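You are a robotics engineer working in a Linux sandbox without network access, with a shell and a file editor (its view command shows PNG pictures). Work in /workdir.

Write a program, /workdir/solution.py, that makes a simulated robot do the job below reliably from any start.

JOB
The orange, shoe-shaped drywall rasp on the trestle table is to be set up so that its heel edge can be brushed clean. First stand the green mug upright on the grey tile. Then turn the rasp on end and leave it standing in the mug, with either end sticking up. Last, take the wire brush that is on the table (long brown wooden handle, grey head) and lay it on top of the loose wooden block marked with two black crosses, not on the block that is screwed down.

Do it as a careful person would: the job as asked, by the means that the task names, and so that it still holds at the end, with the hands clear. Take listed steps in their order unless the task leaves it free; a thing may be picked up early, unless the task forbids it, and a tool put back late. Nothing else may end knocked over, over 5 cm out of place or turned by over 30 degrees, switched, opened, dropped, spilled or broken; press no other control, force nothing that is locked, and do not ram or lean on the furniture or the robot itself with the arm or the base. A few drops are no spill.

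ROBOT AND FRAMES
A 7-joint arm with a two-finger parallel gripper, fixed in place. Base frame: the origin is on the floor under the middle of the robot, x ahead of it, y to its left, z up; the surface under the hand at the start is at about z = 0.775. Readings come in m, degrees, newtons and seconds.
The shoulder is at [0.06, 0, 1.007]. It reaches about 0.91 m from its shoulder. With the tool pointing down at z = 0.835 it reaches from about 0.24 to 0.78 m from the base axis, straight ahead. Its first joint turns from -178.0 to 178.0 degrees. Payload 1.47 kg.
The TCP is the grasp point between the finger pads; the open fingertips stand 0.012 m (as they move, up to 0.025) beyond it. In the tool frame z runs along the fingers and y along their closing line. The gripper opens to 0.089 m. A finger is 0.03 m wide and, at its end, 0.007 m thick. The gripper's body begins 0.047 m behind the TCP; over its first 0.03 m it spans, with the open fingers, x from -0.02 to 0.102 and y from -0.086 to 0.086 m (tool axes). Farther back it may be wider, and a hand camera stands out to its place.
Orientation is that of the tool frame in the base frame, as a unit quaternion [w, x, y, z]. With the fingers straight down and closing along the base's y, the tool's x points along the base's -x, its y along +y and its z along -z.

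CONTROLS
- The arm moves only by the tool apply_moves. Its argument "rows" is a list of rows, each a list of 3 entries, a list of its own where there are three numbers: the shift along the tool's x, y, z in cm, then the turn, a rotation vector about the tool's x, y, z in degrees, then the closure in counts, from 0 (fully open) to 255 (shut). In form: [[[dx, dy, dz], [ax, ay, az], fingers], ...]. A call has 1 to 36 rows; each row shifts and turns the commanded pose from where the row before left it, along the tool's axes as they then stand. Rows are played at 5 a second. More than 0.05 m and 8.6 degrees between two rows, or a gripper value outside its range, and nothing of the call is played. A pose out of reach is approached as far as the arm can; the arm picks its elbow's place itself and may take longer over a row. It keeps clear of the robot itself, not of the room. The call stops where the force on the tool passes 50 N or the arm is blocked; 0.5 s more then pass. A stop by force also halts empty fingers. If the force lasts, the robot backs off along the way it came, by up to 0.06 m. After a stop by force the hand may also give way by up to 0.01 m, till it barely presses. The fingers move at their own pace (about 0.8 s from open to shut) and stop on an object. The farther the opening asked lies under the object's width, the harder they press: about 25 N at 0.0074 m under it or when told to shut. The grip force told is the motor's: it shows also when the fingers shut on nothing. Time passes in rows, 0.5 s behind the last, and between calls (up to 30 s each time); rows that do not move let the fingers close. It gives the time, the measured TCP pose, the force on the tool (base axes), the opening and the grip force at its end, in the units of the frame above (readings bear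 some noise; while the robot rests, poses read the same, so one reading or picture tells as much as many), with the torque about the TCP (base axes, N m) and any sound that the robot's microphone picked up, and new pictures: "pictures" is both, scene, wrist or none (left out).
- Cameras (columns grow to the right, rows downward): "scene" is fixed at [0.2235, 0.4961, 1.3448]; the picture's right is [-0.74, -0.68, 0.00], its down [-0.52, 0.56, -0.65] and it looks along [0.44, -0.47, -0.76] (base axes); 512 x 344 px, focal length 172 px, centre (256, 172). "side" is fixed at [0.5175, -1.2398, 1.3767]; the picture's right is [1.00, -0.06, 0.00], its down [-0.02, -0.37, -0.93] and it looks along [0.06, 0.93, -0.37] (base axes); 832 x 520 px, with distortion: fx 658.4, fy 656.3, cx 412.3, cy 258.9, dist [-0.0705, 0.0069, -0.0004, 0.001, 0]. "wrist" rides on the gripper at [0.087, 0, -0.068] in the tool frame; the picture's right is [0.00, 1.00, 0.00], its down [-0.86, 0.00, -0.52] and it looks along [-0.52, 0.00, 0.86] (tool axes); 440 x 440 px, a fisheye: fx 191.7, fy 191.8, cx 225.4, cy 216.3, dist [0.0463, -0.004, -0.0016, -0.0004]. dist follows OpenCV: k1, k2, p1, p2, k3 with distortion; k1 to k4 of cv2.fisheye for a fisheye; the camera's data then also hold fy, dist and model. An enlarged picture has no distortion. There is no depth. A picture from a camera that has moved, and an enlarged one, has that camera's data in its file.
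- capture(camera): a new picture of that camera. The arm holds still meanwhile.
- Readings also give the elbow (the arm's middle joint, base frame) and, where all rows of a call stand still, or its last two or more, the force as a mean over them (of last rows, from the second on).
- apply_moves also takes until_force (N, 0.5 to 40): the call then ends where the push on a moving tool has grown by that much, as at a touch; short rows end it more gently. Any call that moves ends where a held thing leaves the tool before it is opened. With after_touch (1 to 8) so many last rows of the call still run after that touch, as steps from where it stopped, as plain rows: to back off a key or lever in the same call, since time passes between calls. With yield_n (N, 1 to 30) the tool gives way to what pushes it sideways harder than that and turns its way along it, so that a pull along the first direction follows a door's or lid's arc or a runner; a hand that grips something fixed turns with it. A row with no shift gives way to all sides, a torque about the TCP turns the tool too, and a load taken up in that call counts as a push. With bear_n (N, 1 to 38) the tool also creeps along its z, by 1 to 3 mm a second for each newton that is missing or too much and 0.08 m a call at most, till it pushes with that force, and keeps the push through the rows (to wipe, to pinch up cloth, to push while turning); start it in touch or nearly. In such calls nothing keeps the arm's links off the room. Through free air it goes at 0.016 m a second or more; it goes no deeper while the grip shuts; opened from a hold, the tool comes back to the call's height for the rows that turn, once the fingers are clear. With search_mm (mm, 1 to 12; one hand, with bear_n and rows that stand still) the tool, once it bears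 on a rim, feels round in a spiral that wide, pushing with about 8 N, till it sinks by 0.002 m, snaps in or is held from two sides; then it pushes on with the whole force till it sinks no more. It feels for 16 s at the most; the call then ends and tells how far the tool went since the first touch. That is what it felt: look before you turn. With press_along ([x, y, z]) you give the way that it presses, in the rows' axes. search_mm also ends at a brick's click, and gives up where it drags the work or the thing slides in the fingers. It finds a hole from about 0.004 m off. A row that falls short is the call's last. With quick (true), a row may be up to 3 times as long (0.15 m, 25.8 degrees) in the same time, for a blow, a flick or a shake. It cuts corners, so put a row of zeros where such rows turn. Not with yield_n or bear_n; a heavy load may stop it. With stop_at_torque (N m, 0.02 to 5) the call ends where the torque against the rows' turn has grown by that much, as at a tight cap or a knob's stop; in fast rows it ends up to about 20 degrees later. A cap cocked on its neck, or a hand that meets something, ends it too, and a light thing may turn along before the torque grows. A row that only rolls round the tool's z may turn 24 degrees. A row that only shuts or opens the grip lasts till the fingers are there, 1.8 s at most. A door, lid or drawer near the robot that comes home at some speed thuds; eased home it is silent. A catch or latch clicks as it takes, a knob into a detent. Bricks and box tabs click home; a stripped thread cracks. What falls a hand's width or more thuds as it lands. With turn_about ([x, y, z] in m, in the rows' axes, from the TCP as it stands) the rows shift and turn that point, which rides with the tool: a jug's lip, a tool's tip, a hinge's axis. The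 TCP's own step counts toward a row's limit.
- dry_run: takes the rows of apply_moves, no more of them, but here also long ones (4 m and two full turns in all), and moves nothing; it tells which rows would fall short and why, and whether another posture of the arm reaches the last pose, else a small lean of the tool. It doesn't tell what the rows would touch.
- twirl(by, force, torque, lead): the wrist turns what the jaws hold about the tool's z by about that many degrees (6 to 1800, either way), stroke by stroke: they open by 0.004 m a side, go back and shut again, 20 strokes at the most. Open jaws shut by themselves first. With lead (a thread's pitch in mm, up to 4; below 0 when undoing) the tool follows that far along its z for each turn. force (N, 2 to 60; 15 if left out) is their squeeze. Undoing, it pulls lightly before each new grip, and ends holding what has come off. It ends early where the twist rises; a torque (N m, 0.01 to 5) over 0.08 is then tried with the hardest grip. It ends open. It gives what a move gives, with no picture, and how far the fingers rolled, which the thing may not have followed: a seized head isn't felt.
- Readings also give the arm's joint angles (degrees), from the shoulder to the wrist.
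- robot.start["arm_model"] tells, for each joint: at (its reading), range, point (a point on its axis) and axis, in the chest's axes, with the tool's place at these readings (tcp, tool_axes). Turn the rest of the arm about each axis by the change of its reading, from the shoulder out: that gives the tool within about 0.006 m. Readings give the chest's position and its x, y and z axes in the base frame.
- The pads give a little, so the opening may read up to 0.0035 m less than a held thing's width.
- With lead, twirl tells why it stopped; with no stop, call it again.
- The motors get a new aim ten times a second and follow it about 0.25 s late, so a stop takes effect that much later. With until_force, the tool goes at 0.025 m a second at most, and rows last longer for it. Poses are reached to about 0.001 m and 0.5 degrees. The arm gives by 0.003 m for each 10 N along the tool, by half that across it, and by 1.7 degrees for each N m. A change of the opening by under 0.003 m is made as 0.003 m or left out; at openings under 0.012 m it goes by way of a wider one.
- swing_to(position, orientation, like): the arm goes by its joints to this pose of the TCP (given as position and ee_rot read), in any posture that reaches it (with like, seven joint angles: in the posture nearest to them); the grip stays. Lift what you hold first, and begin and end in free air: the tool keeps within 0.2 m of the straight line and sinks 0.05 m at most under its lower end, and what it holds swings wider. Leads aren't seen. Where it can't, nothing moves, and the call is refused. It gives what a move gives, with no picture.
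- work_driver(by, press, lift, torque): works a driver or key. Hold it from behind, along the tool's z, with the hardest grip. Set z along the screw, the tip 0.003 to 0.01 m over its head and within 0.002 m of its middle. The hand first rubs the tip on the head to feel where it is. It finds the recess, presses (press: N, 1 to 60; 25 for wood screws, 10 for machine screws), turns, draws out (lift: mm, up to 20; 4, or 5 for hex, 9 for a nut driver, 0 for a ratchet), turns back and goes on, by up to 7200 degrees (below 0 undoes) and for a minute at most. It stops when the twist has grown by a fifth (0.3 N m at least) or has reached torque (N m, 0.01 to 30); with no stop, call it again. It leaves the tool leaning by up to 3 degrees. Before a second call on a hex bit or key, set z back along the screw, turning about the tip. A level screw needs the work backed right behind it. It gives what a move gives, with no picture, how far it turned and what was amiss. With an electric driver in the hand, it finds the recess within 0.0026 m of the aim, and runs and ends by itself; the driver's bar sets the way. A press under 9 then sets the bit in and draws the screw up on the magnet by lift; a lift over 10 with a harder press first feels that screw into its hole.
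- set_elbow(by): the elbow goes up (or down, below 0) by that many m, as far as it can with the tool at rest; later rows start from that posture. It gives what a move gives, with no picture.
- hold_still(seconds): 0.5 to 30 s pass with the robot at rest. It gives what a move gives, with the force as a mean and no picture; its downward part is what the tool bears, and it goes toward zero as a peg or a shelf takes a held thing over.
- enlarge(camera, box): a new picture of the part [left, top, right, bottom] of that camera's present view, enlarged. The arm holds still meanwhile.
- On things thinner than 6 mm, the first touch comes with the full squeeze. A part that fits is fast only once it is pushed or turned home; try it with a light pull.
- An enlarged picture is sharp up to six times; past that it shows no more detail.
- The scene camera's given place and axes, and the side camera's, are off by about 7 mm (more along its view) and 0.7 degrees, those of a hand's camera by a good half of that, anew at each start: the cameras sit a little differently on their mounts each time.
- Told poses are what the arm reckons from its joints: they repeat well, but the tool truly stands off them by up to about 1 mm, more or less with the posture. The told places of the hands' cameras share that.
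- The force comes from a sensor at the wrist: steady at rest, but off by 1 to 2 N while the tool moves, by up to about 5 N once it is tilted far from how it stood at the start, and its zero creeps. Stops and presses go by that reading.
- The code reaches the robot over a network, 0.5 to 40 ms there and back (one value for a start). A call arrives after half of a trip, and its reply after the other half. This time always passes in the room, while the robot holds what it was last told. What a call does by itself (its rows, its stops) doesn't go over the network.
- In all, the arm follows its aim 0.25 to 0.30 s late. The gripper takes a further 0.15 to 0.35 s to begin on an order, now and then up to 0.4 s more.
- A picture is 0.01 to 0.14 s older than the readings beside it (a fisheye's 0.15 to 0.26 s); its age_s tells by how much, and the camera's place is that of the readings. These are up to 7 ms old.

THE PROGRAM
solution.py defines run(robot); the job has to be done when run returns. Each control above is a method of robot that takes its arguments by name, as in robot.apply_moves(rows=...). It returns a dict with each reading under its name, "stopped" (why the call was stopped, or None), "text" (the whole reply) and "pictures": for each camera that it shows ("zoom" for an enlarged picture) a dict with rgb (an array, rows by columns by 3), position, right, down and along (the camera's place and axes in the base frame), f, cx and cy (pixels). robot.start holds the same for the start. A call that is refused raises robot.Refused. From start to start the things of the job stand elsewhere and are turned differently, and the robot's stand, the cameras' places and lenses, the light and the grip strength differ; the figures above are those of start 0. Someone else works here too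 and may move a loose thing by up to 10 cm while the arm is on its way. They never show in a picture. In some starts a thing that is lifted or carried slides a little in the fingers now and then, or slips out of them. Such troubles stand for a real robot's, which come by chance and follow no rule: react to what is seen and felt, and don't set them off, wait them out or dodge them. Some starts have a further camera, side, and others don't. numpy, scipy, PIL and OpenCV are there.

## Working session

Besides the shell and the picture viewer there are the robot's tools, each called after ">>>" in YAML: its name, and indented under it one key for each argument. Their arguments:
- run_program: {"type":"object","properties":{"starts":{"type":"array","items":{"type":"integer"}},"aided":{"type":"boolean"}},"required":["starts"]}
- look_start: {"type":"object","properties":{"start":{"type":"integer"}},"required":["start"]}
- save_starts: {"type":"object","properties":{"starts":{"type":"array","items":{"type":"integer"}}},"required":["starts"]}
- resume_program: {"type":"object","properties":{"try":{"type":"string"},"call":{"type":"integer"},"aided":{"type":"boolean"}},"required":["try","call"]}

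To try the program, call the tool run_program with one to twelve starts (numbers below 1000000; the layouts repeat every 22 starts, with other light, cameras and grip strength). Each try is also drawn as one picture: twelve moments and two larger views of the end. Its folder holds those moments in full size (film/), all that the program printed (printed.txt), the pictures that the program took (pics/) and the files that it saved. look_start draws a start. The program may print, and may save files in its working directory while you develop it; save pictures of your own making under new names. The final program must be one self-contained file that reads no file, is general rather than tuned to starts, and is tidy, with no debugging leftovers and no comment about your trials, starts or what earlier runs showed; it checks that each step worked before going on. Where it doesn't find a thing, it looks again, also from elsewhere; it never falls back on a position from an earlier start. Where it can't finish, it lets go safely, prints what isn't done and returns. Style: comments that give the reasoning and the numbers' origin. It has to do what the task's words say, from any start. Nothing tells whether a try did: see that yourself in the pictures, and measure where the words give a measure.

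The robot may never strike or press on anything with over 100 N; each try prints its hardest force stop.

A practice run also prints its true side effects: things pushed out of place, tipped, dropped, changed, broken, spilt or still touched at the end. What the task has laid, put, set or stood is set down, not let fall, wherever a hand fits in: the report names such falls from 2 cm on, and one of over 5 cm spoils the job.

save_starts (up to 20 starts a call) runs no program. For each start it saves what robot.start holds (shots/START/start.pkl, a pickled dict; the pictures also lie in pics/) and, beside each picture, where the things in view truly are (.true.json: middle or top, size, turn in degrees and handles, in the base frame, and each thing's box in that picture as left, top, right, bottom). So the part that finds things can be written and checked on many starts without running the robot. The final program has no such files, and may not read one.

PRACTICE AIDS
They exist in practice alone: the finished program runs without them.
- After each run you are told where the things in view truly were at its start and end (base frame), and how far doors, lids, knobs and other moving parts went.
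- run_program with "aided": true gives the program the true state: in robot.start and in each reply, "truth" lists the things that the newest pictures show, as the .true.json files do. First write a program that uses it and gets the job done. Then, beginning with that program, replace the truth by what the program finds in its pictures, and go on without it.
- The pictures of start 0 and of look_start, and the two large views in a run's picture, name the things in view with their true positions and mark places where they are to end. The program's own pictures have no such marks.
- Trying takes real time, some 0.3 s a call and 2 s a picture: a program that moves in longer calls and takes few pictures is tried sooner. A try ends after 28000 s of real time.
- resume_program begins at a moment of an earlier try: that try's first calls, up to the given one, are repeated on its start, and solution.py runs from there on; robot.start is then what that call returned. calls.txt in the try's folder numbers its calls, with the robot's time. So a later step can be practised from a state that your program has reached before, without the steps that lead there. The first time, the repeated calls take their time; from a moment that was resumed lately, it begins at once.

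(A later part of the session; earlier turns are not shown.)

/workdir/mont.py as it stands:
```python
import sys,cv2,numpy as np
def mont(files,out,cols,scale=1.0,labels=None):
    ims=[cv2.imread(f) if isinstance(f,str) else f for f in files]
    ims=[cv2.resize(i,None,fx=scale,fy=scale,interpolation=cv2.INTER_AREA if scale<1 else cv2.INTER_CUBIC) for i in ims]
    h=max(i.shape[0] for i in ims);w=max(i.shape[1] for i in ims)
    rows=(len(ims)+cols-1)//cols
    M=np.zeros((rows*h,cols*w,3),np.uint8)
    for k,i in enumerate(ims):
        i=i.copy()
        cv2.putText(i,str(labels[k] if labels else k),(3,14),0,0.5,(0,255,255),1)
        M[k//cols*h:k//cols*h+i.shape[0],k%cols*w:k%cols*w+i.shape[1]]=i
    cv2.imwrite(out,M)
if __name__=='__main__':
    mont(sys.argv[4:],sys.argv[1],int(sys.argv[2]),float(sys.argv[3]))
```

View /workdir/v/a.png

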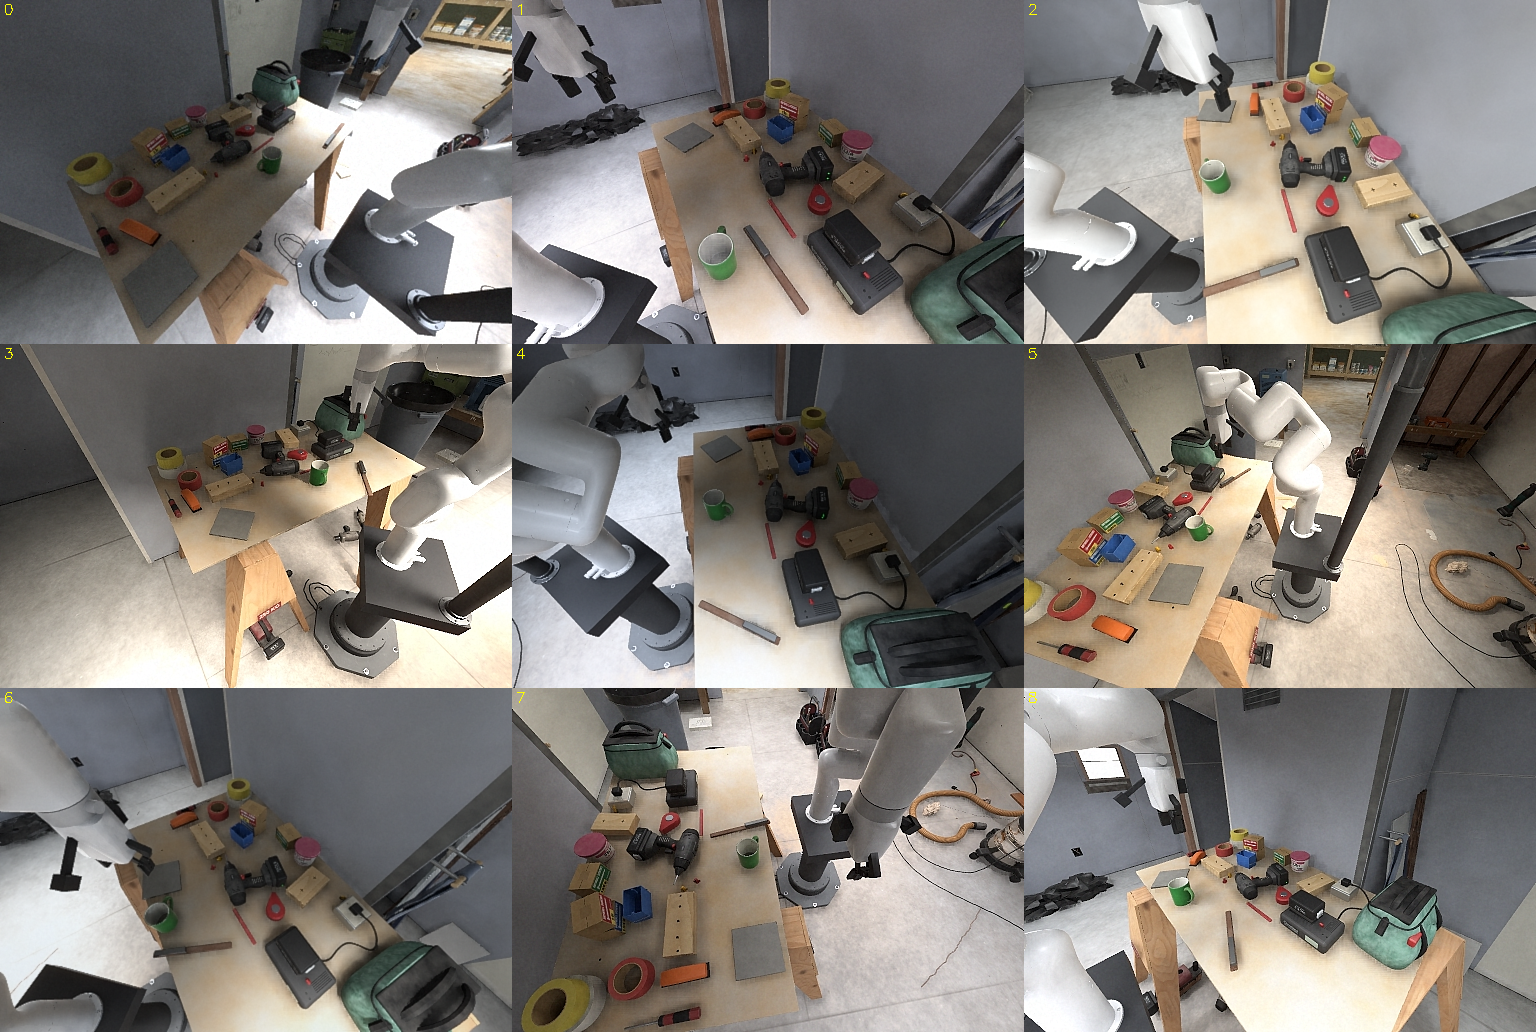

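View /workdir/v/b.png

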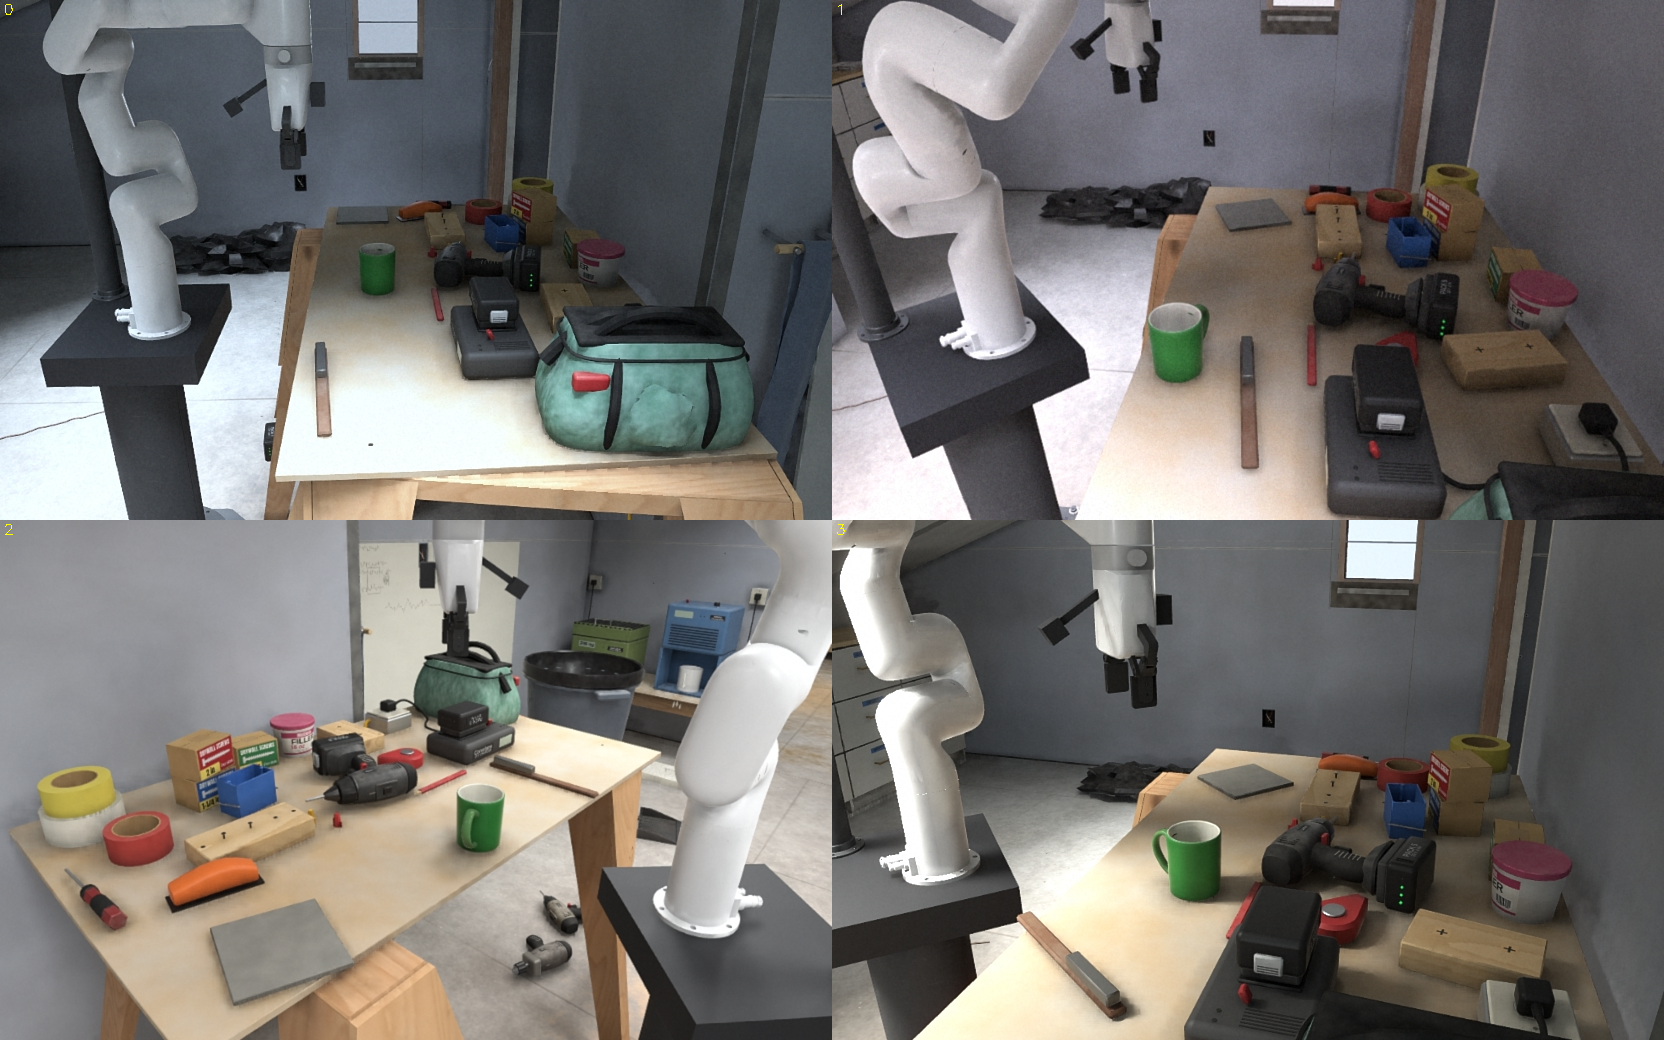

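View /workdir/v/c.png

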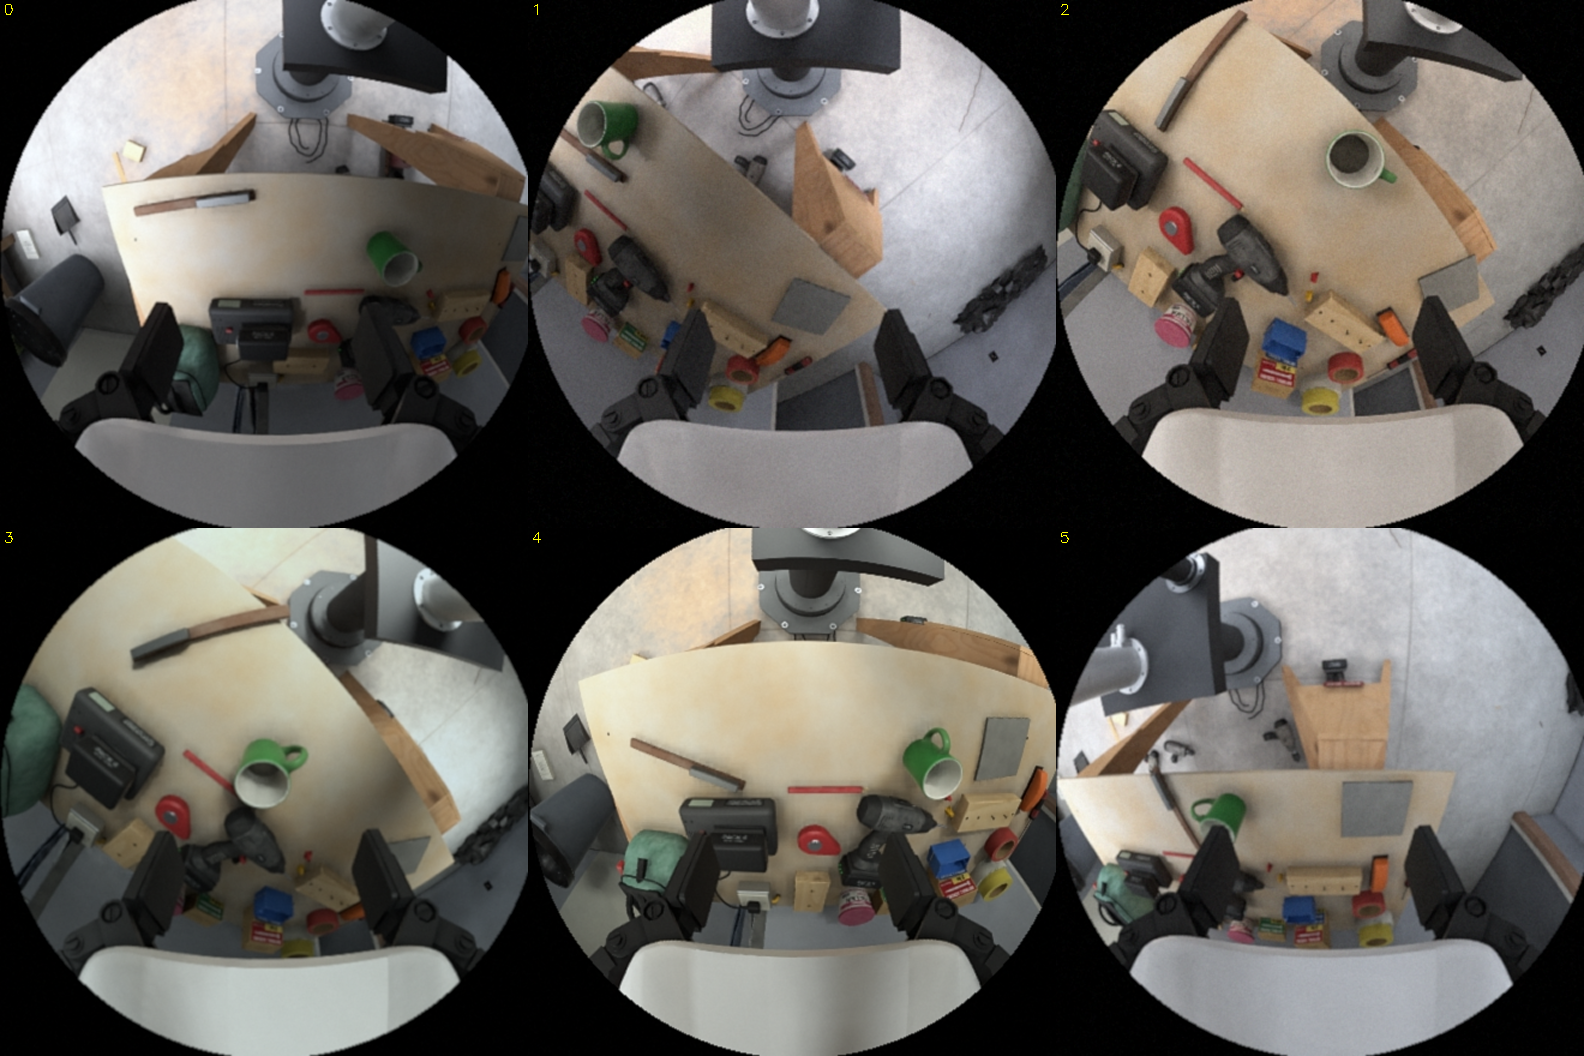

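```bash
cd /workdir; mkdir -p dev; cat > dev/base.py <<'E'
import numpy as np, cv2, pickle
from scipy.spatial.transform import Rotation as Rot

def unit(v):
    v=np.asarray(v,float); return v/np.linalg.norm(v,axis=-1,keepdims=True)
def quat2R(q): return Rot.from_quat([q[1],q[2],q[3],q[0]]).as_matrix()
def R2quat(R):
    x,y,z,w=Rot.from_matrix(R).as_quat(); return [w,x,y,z]
def Rz(a): return Rot.from_euler('z',a,degrees=True).as_matrix()
def Ry(a): return Rot.from_euler('y',a,degrees=True).as_matrix()
def Rx(a): return Rot.from_euler('x',a,degrees=True).as_matrix()
def tool_R(heading,lean=0,roll=0):
    "camera side toward heading; lean>0 points fingers toward heading"
    return Rz(heading)@Rx(roll)@Ry(-lean)@np.diag([1.,-1,-1])
class Hand:
    def __init__(s,robot):
        s.r=robot; s.grip=0; s.take(robot.start)
    def take(s,o):
        s.o=o; s.p=np.array(o['position']); s.R=quat2R(o['ee_rot']); return o
    def rows(s,p0,R0,p1,R1,step=0.04,turn=7.5):
        rv=Rot.from_matrix(R0.T@R1).as_rotvec(degrees=True)
        n=int(max(1,np.ceil(np.linalg.norm(p1-p0)/step),np.ceil(np.linalg.norm(rv)/turn)))
        out=[];R=R0;dR=Rot.from_rotvec(rv/n,degrees=True).as_matrix()
        for i in range(n):
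            out.append([(R.T@(p1-p0)/n*100).tolist(),(rv/n).tolist(),s.grip]);R=R@dR
        return out
    def go(s,p,R,step=0.04,**kw):
        rows=s.rows(s.p,s.R,np.array(p,float),R,step)
        for i in range(0,len(rows),36):
            s.take(s.r.apply_moves(rows=rows[i:i+36],**kw))
        print('go',np.round(p,4),'got',s.p,'rot err',np.round(Rot.from_matrix(R.T@s.R).as_rotvec(degrees=True),2),s.o['stopped'],s.o['joint angles'],s.o['t'])
        return s.o
E
cat > dev/e1.py <<'E'
def run(robot):
    h=Hand(robot); log=[]
    def shot(box=None,cam='wrist'):
        o=robot.enlarge(camera=cam,box=box) if box else robot.capture(camera=cam)
        log.append(o)
        for k,v in o['pictures'].items(): print(k,{a:(b.shape if a=='rgb' else b) for a,b in v.items()})
        return o
    T={t['name']:t for t in robot.start['truth']}
    print(T.keys())
    shot([300,20,560,200],'side')
    o=h.take(robot.swing_to(position=[0.5,-0.1,1.15],orientation=R2quat(tool_R(0,20)),like=[0,0,0,80,0,70,0]))
    print(o['text'])
    o=shot(); print(o['text'])
    o=shot([110,60,340,290]); print(o['text'])
    shot([20,20,420,420])
    h.go([0.72,-0.05,0.95],tool_R(0,30)); print(h.o['text'])
    shot(); shot([130,100,320,290])
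    h.go([0.76,-0.05,0.90],tool_R(33,40))
    shot(); shot([130,100,320,290])
    h.go([0.76,-0.05,0.98],tool_R(0,30))
    h.go([0.55,-0.57,0.98],tool_R(-46,30))
    shot(); shot([130,100,320,290])
    h.go([0.37,-0.17,0.98],tool_R(-30,20))
    shot(); shot([130,100,320,290])
    h.go([0.2,-0.42,0.94],tool_R(-43,25))
    shot(); shot([100,80,350,330])
    for g in (0,60,100,140,180,220,255):
        h.grip=g; o=robot.apply_moves(rows=[[[0,0,0],[0,0,0],g]]); print(g,o['width'],o['finger_force'],o['position'],o['t'])
    shot(); shot([100,180,350,430])
    pickle.dump(log,open('log.pkl','wb'))
E
cat dev/base.py dev/e1.py > solution.py
```

```text
(no output)
```

>>> run_program:
  starts: [2]
  aided: true

```text
start 2: the program ran to its end; ended at 28 s after 30 calls; force stops 0; side effects: none; picture: runs/003_start2/film.png
truly, at the start (base frame, m): mug middle [0.385, -0.148, 0.822], turned 64.0 degrees; floor tile middle [0.672, 0.104, 0.779], turned 26.0 degrees; drywall rasp middle [0.792, -0.027, 0.798], turned 33.0 degrees; wire brush middle [0.204, -0.427, 0.788], turned -43.0 degrees; marked block middle [0.632, -0.656, 0.794], turned -46.0 degrees; screw gun middle [0.588, -0.389, 0.809], turned 30.0 degrees; screw gun direction switch middle [0.584, -0.374, 0.812], slid to 0.0 (shut 0.0, open 0.008); wire nut middle [0.626, -0.23, 0.788], turned -45.0 degrees; screw gun chuck middle [0.644, -0.295, 0.807], turned to -0.0 degrees (shut 0.0, open 360.0); carpenter pencil middle [0.417, -0.417, 0.779], turned 45.0 degrees; screw gun trigger middle [0.607, -0.389, 0.809], slid to -0.0 (shut 0.0, open 0.008); wire nut middle [0.675, -0.244, 0.788], turned -45.0 degrees
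truly, at the end (base frame, m): mug middle [0.385, -0.148, 0.822], turned 64.0 degrees; floor tile middle [0.672, 0.104, 0.779], turned 26.0 degrees; drywall rasp middle [0.792, -0.027, 0.798], turned 33.0 degrees; wire brush middle [0.204, -0.427, 0.788], turned -43.0 degrees; marked block middle [0.632, -0.656, 0.794], turned -46.0 degrees; battery pack middle [0.357, -0.597, 0.861], turned -135.0 degrees; table charger switch middle [0.288, -0.641, 0.837], turned to -0.0 degrees (shut 0.0, open 52.0); carpenter pencil middle [0.417, -0.417, 0.779], turned 45.0 degrees; table charger middle [0.333, -0.615, 0.803], turned -135.0 degrees; chalk line reel middle [0.507, -0.515, 0.792], turned 15.0 degrees; screw gun middle [0.588, -0.389, 0.809], turned 30.0 degrees; screw gun direction switch middle [0.584, -0.374, 0.812], slid to 0.0 (shut 0.0, open 0.008); screw gun trigger middle [0.607, -0.389, 0.809], slid to -0.0 (shut 0.0, open 0.008)
truly, parts that move: screw gun direction switch slides from 0 (shut) to 8 (open) mm: 0 at the start, 0 to 0 on the way, 0 at the end; screw gun chuck turns from 0 (shut) to 360 (open) degrees: -0 at the start, -0 to -0 on the way, -0 at the end; screw gun trigger slides from 0 (shut) to 8 (open) mm: -0 at the start, -0 to -0 on the way, -0 at the end; third cleat screw slides from 0 (shut) to 16 (open) mm: -0 at the start, -0 to -0 on the way, -0 at the end; second cleat screw slides from 0 (shut) to 10 (open) mm: 0 at the start, 0 to 0 on the way, 0 at the end; first cleat screw slides from 0 (shut) to 10 (open) mm: 0 at the start, 0 to 0 on the way, 0 at the end; pack five release button turns from 0 (shut) to 12 (open) degrees: -0 at the start, -0 to -0 on the way, -0 at the end; table charger switch turns from 0 (shut) to 52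 (open) degrees: -0 at the start, -0 to -0 on the way, -0 at the end
: 363.1, 'cx': 221.0, 'cy': 275.6, 'age_s': 0.178, 'rgb': (440, 440, 3)}
go [ 0.37 -0.17  0.98] got [ 0.3726 -0.1699  0.9804] rot err [-0.06 -0.34  0.46] None [-35.4, -38.6, 6.8, 154.6, 5.8, 44.2, -2.4] 17.9
wrist {'position': array([ 0.4225, -0.1994,  1.0738]), 'right': array([-0.5064, -0.8623, -0.0036]), 'down': array([-0.8455,  0.4958,  0.1981]), 'along': array([-0.1691,  0.1034, -0.9801]), 'f': 191.7, 'cx': 225.4, 'cy': 216.3, 'fy': 191.8, 'dist': array([ 0.0463, -0.004 , -0.0016, -0.0004]), 'model': 'fisheye', 'age_s': 0.19, 'rgb': (440, 440, 3)}
zoom {'position': array([ 0.4225, -0.1994,  1.0738]), 'right': array([-0.5064, -0.8623, -0.0036]), 'down': array([-0.8455,  0.4958,  0.1981]), 'along': array([-0.1691,  0.1034, -0.9801]), 'f': 363.1, 'cx': 221.0, 'cy': 275.6, 'age_s': 0.19, 'rgb': (440, 440, 3)}
go [ 0.2  -0.42  0.94] got [ 0.1999 -0.4205  0.941 ] rot err [ 0.07  0.21 -0.32] None [-42.4, -18.7, -32.9, 146.1, 7.2, 28.4, -38.9] 20.1
wrist {'position': array([ 0.2358, -0.4537,  1.0397]), 'right': array([-0.6777, -0.7353,  0.0008]), 'down': array([-0.7314,  0.6742,  0.1029]), 'along': array([-0.0762,  0.0691, -0.9947]), 'f': 191.7, 'cx': 225.4, 'cy': 216.3, 'fy': 191.8, 'dist': array([ 0.0463, -0.004 , -0.0016, -0.0004]), 'model': 'fisheye', 'age_s': 0.185, 'rgb': (440, 440, 3)}
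zoom {'position': array([ 0.2358, -0.4537,  1.0397]), 'right': array([-0.6778, -0.7352,  0.0009]), 'down': array([-0.7313,  0.6743,  0.1028]), 'along': array([-0.0762,  0.069 , -0.9947]), 'f': 242.1, 'cx': 220.8, 'cy': 246.2, 'age_s': 0.161, 'rgb': (440, 440, 3)}
0 0.0888 0.1 [0.1999, -0.4204, 0.9409] 20.9
60 0.068 0.1 [0.1999, -0.4204, 0.9409] 22.2
100 0.0541 0.0 [0.1999, -0.4204, 0.941] 23.4
140 0.0399 0.0 [0.1999, -0.4204, 0.941] 24.5
180 0.0261 0.0 [0.1999, -0.4204, 0.941] 25.7
220 0.0119 0.0 [0.1999, -0.4204, 0.941] 26.8
255 0.0 22.3 [0.1999, -0.4204, 0.941] 27.9
wrist {'position': array([ 0.2356, -0.4539,  1.0396]), 'right': array([-0.684 , -0.7295,  0.001 ]), 'down': array([-0.7255,  0.6805,  0.103 ]), 'along': array([-0.0758,  0.0698, -0.9947]), 'f': 191.7, 'cx': 225.4, 'cy': 216.3, 'fy': 191.8, 'dist': array([ 0.0463, -0.004 , -0.0016, -0.0004]), 'model': 'fisheye', 'age_s': 0.179, 'rgb': (440, 440, 3)}
zoom {'position': array([ 0.2356, -0.4539,  1.0396]), 'right': array([-0.684 , -0.7295,  0.001 ]), 'down': array([-0.7255,  0.6805,  0.103 ]), 'along': array([-0.0758,  0.0698, -0.9947]), 'f': 102.6, 'cx': 219.8, 'cy': 219.8, 'age_s': 0.166, 'rgb': (440, 440, 3)}
```

```bash
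cd /workdir; ls runs/003_start2 runs/003_start2/pics; cut -c1-420 runs/003_start2/printed.txt | head -70; python3 mont.py v/a.png 4 1 $(ls runs/003_start2/pics/*.png | grep -v -e scene -e side | tail -16)
```

```text
runs/003_start2:
calls.txt
film
film.png
log.pkl
pics
printed.txt
solution.py

runs/003_start2/pics:
000_scene.json
000_scene.png
000_side.json
000_side.png
000_wrist.json
000_wrist.png
001_zoom.json
001_zoom.png
003_wrist.json
003_wrist.png
004_zoom.json
004_zoom.png
005_zoom.json
005_zoom.png
008_wrist.json
008_wrist.png
009_zoom.json
009_zoom.png
011_wrist.json
011_wrist.png
012_zoom.json
012_zoom.png
016_wrist.json
016_wrist.png
017_zoom.json
017_zoom.png
019_wrist.json
019_wrist.png
020_zoom.json
020_zoom.png
023_wrist.json
023_wrist.png
024_zoom.json
024_zoom.png
033_wrist.json
033_wrist.png
034_zoom.json
034_zoom.png
dict_keys(['mug', 'floor tile', 'drywall rasp', 'wire brush', 'marked block', 'screw gun', 'screw gun direction switch', 'wire nut', 'screw gun chuck', 'carpenter pencil', 'screw gun trigger'])
zoom {'position': array([0.5186, 0.6821, 1.275 ]), 'right': array([-0.9995,  0.0319,  0.    ]), 'down': array([ 0.013 ,  0.4088, -0.9125]), 'along': array([-0.0291, -0.9121, -0.409 ]), 'f': 1595.8, 'cx': 365.6, 'cy': 684.3, 'age_s': 0.129, 'rgb': (518, 832, 3)}
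t: 4.1
position: [0.5002, -0.1002, 1.1498]
ee_rot: [-0.002, 0.985, 0.0, 0.173]
wrist_force: [0.3, 0.3, -0.3]
torque: [-0.04, 0.03, -0.01]
width: 0.0888
finger_force: 0.1
joint angles: [-26.6, -19.8, 9.0, 112.9, 9.8, 67.8, -19.7]
elbow: [0.0179, 0.03, 1.2999]
chest position: [0.0001, -0.0001, 1.0069]
chest axes: [[1.0, 0.0, 0.0], [0.0, 1.0, 0.0], [0.0, 0.0, 1.0]]
wrist {'position': array([ 0.5576, -0.1003,  1.2435]), 'right': array([-0.0015, -1.    , -0.0039]), 'down': array([-9.81e-01,  7.00e-04,  1.94e-01]), 'along': array([-0.194 ,  0.0042, -0.981 ]), 'f': 191.7, 'cx': 225.4, 'cy': 216.3, 'fy': 191.8, 'dist': array([ 0.0463, -0.004 , -0.0016, -0.0004]), 'model': 'fisheye', 'age_s': 0.163, 'rgb': (440, 440, 3)}
taken
zoom {'position': array([ 0.5576, -0.1003,  1.2435]), 'right': array([-0.0016, -1.    , -0.0039]), 'down': array([-9.81e-01,  8.00e-04,  1.94e-01]), 'along': array([-0.194 ,  0.0042, -0.981 ]), 'f': 252.0, 'cx': 220.9, 'cy': 312.5, 'age_s': 0.183, 'rgb': (440, 440, 3)}
1.31 times; it has an f, cx and cy of its own
zoom {'position': array([ 0.5576, -0.1003,  1.2435]), 'right': array([-0.0017, -1.    , -0.004 ]), 'down': array([-9.81e-01,  9.00e-04,  1.94e-01]), 'along': array([-0.194 ,  0.0043, -0.981 ]), 'f': 102.6, 'cx': 219.8, 'cy': 219.8, 'age_s': 0.17, 'rgb': (440, 440, 3)}
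go [ 0.72 -0.05  0.95] got [ 0.7199 -0.0509  0.9512] rot err [-0.08 -0.2  -0.14] None [-17.7, 20.7, 14.0, 105.4, -4.9, 24.8, -2.1] 7.1
t: 7.1
position: [0.7199, -0.0509, 0.9512]
ee_rot: [0.001, 0.966, 0.001, 0.257]
wrist_force: [-0.2, 0.0, -0.3]
torque: [0.0, -0.03, 0.0]
width: 0.0888
finger_force: 0.1
joint angles: [-17.7, 20.7, 14.0, 105.4, -4.9, 24.8, -2.1]
elbow: [0.2081, -0.034, 1.263]
joints allow a turn about the tool's z of: [220.0, -210.0]
chest position: [0.0001, -0.0001, 1.0069]
chest axes: [[1.0, 0.0, 0.0], [0.0, 1.0, 0.0], [0.0, 0.0, 1.0]]
wrist {'position': array([ 0.7607, -0.0504,  1.0533]), 'right': array([ 0.0011, -1.    ,  0.001 ]), 'down': array([-0.9997, -0.001 ,  0.023 ]), 'along': array([-0.023 , -0.001 , -0.9997]), 'f': 191.7, 'cx': 225.4, 'cy': 216.3, 'fy': 191.8, 'dist': array([ 0.0463, -0.004 , -0.0016, -0.0004]), 'model': 'fisheye', 'age_s': 0.174, 'rgb': (440, 440, 3)}
zoom {'position': array([ 0.7607, -0.0504,  1.0533]), 'right': array([ 0.001, -1.   ,  0.001]), 'down': array([-0.9997, -0.001 ,  0.023 ]), 'along': array([-0.023 , -0.001 , -0.9997]), 'f': 363.1, 'cx': 221.0, 'cy': 275.6, 'age_s': 0.161, 'rgb': (440, 440, 3)}
go [ 0.76 -0.05  0.9 ] got [ 0.7603 -0.0493  0.8995] rot err [-0.53  0.    0.03] None [-42.7, 40.5, 41.8, 97.5, 7.4, 21.0, -54.4] 9.4
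wrist {'position': array([ 0.7786, -0.0363,  1.0073]), 'right': array([ 0.5404, -0.8413,  0.006 ]), 'down': array([-0.8308, -0.5348, -0.1547]), 'along': array([ 0.1333,  0.0786, -0.988 ]), 'f': 191.7, 'cx': 225.4, 'cy': 216.3, 'fy': 191.8, 'dist': array([ 0.0463, -0.004 , -0.0016, -0.0004]), 'model': 'fisheye', 'age_s': 0.168, 'rgb': (440, 440, 3)}
zoom {'position': array([ 0.7786, -0.0363,  1.0073]), 'right': array([ 0.5404, -0.8413,  0.006 ]), 'down': array([-0.8308, -0.5348, -0.1547]), 'along': array([ 0.1333,  0.0786, -0.988 ]), 'f': 363.1, 'cx': 221.0, 'cy': 275.6, 'age_s': 0.188, 'rgb': (440, 440, 3)}
go [ 0.76 -0.05  0.98] got [ 0.7599 -0.0511  0.9801] rot err [0.11 0.13 0.03] None [-14.9, 26.0, 12.2, 92.5, -4.6, 32.1, -2.2] 11.0
go [ 0.55 -0.57  0.98] got [ 0.5524 -0.5704  0.98  ] rot err [ 0.29  0.03 -0.49] None [-47.7, 36.8, -2.7, 74.8, 5.9, 38.6, -7.6] 14.4
wrist {'position': array([ 0.5805, -0.5995,  1.0824]), 'right': array([-0.7126, -0.7015, -0.0018]), 'down': array([-0.7014,  0.7124,  0.0204]), 'along': array([-0.0131,  0.0158, -0.9998]), 'f': 191.7, 'cx': 225.4, 'cy': 216.3, 'fy': 191.8, 'dist': array([ 0.0463, -0.004 , -0.0016, -0.0004]), 'model': 'fisheye', 'age_s': 0.178, 'rgb': (440, 440, 3)}
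zoom {'position': array([ 0.5805, -0.5995,  1.0824]), 'right': array([-0.7126, -0.7015, -0.0018]), 'down': array([-0.7014,  0.7124,  0.0204]), 'along': array([-0.0131,  0.0158, -0.9998]), 'f': 363.1, 'cx': 221.0, 'cy': 275.6, 'age_s': 0.178, 'rgb': (440, 440, 3)}
go [ 0.37 -0.17  0.98] got [ 0.3726 -0.1699  0.9804] rot err [-0.06 -0.34  0.46] None [-35.4, -38.6, 6.8, 154.6, 5.8, 44.2, -2.4] 17.9
wrist {'position': array([ 0.4225, -0.1994,  1.0738]), 'right': array([-0.5064, -0.8623, -0.0036]), 'down': array([-0.8455,  0.4958,  0.1981]), 'along': array([-0.1691,  0.1034, -0.9801]), 'f': 191.7, 'cx': 225.4, 'cy': 216.3, 'fy': 191.8, 'dist': array([ 0.0463, -0.004 , -0.0016, -0.0004]), 'model': 'fisheye', 'age_s': 0.19, 'rgb': (440, 440, 3)}
zoom {'position': array([ 0.4225, -0.1994,  1.0738]), 'right': array([-0.5064, -0.8623, -0.0036]), 'down': array([-0.8455,  0.4958,  0.1981]), 'along': array([-0.1691,  0.1034, -0.9801]), 'f': 363.1, 'cx': 221.0, 'cy': 275.6, 'age_s': 0.19, 'rgb': (440, 440, 3)}
go [ 0.2  -0.42  0.94] got [ 0.1999 -0.4205  0.941 ] rot err [ 0.07  0.21 -0.32] None [-42.4, -18.7, -32.9, 146.1, 7.2, 28.4, -38.9] 20.1
wrist {'position': array([ 0.2358, -0.4537,  1.0397]), 'right': array([-0.6777, -0.7353,  0.0008]), 'down': array([-0.7314,  0.6742,  0.1029]), 'along': array([-0.0762,  0.0691, -0.9947]), 'f': 191.7, 'cx': 225.4, 'cy': 216.3, 'fy': 191.8, 'dist': array([ 0.0463, -0.004 , -0.0016, -0.0004]), 'model': 'fisheye', 'age_s': 0.185, 'rgb': (440, 440, 3)}
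zoom {'position': array([ 0.2358, -0.4537,  1.0397]), 'right': array([-0.6778, -0.7352,  0.0009]), 'down': array([-0.7313,  0.6743,  0.1028]), 'along': array([-0.0762,  0.069 , -0.9947]), 'f': 242.1, 'cx': 220.8, 'cy': 246.2, 'age_s': 0.161, 'rgb': (440, 440, 3)}
0 0.0888 0.1 [0.1999, -0.4204, 0.9409] 20.9
60 0.068 0.1 [0.1999, -0.4204, 0.9409] 22.2
100 0.0541 0.0 [0.1999, -0.4204, 0.941] 23.4
140 0.0399 0.0 [0.1999, -0.4204, 0.941] 24.5
180 0.0261 0.0 [0.1999, -0.4204, 0.941] 25.7
220 0.0119 0.0 [0.1999, -0.4204, 0.941] 26.8
255 0.0 22.3 [0.1999, -0.4204, 0.941] 27.9
wrist {'position': array([ 0.2356, -0.4539,  1.0396]), 'right': array([-0.684 , -0.7295,  0.001 ]), 'down': array([-0.7255,  0.6805,  0.103 ]), 'along': array([-0.0758,  0.0698, -0.9947]), 'f': 191.7, 'cx': 225.4, 'cy': 216.3, 'fy': 191.8, 'dist': array([ 0.0463, -0.004 , -0.0016, -0.0004]), 'model': 'fisheye', 'age_s': 0.179, 'rgb': (440, 440, 3)}
zoom {'position': array([ 0.2356, -0.4539,  1.0396]), 'right': array([-0.684 , -0.7295,  0.001 ]), 'down': array([-0.7255,  0.6805,  0.103 ]), 'along': array([-0.0758,  0.0698, -0.9947]), 'f': 102.6, 'cx': 219.8, 'cy': 219.8, 'age_s': 0.166, 'rgb': (440, 440, 3)}
```

View /workdir/v/a.png

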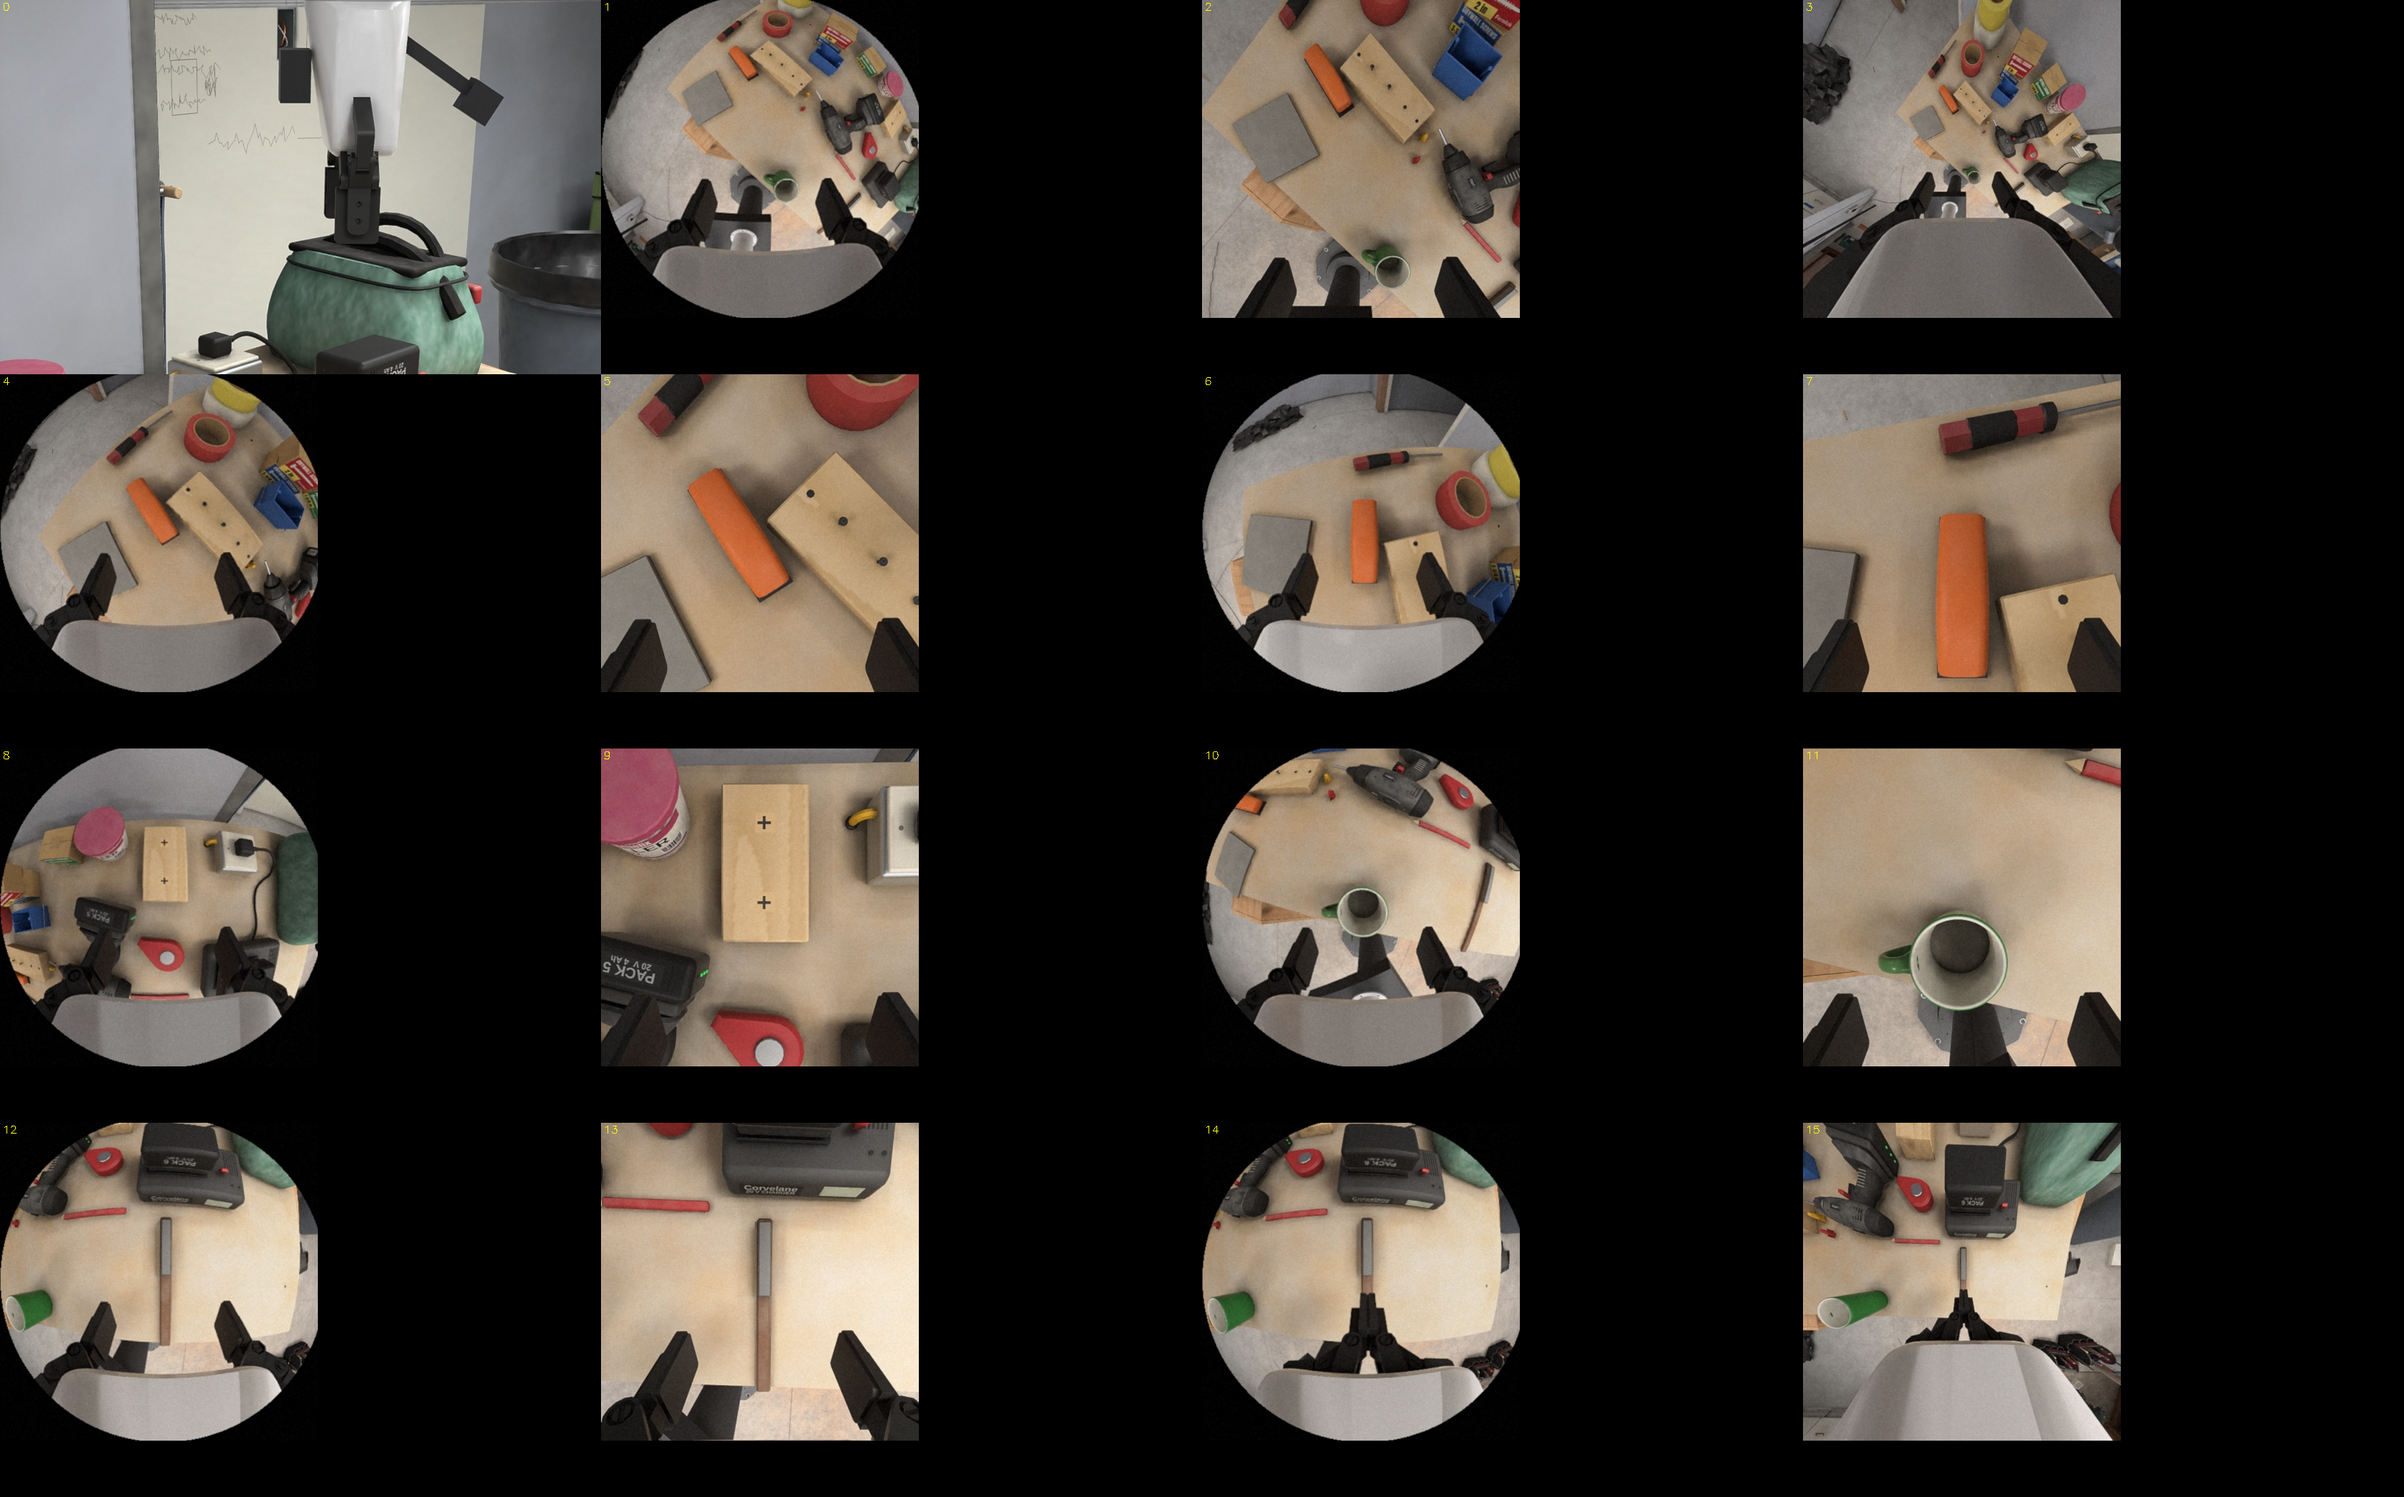

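```bash
cd /workdir; cat > dev/e2.py <<'E'
def run(robot):
    h=Hand(robot); log=[]
    def shot(box=None,cam='wrist'):
        o=robot.enlarge(camera=cam,box=box) if box else robot.capture(camera=cam)
        o['tcp']=(h.p,h.R); log.append(o)
        return o
    shot([140,310,300,410],'side')
    shot([470,215,620,309],'side')
    shot([420,250,560,338],'side')
    o=h.take(robot.swing_to(position=[0.55,0.15,1.0],orientation=R2quat(tool_R(0,0)),like=[0,0,0,80,0,70,0]))
    shot(cam='side')
    shot([200,0,616,260],'side');shot([200,160,616,420],'side')
    h.go([0.55,0.15,1.0],tool_R(90,0))
    shot([200,0,616,260],'side');shot([200,160,616,420],'side')
    h.grip=130; robot.apply_moves(rows=[[[0,0,0],[0,0,0],130]]);shot([200,160,616,420],'side')
    h.grip=255; robot.apply_moves(rows=[[[0,0,0],[0,0,0],255]]);shot([200,160,616,420],'side')
    h.grip=0; robot.apply_moves(rows=[[[0,0,0],[0,0,0],0]])
    for k in range(3):
        h.take(robot.hold_still(seconds=1)); print(h.p,h.o['ee_rot'],h.o['wrist_force'],h.o['torque'])
    for k in range(6):
        s=1 if k%2==0 else -1
        o=robot.apply_moves(rows=[[[3*s,0,0],[0,0,0],0]]*4); print(o['position'],o['ee_rot'],o['wrist_force'],o['t'])
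    o=robot.apply_moves(rows=[[[0,0,0],[0,0,0],0]]*3); print(o['text'])
    for k in range(6):
        s=1 if k%2==0 else -1
        o=robot.apply_moves(rows=[[[0,0,0],[0,7*s,0],0]]*4+[[[0,0,0],[0,0,0],0]]*2); print(o['position'],o['ee_rot'],o['wrist_force'],o['torque'],o['t'])
    o=robot.dry_run(rows=[[[0,50,0],[0,0,0],0],[[0,10,0],[0,0,0],0]]); print(o)
    h.take(robot.hold_still(seconds=1))
    h.go([0.66,0.10,0.88],tool_R(-57,65))
    shot();shot([150,100,300,250])
    pickle.dump(log,open('log.pkl','wb'))
E
cat dev/base.py dev/e2.py > solution.py
```

```text
(no output)
```

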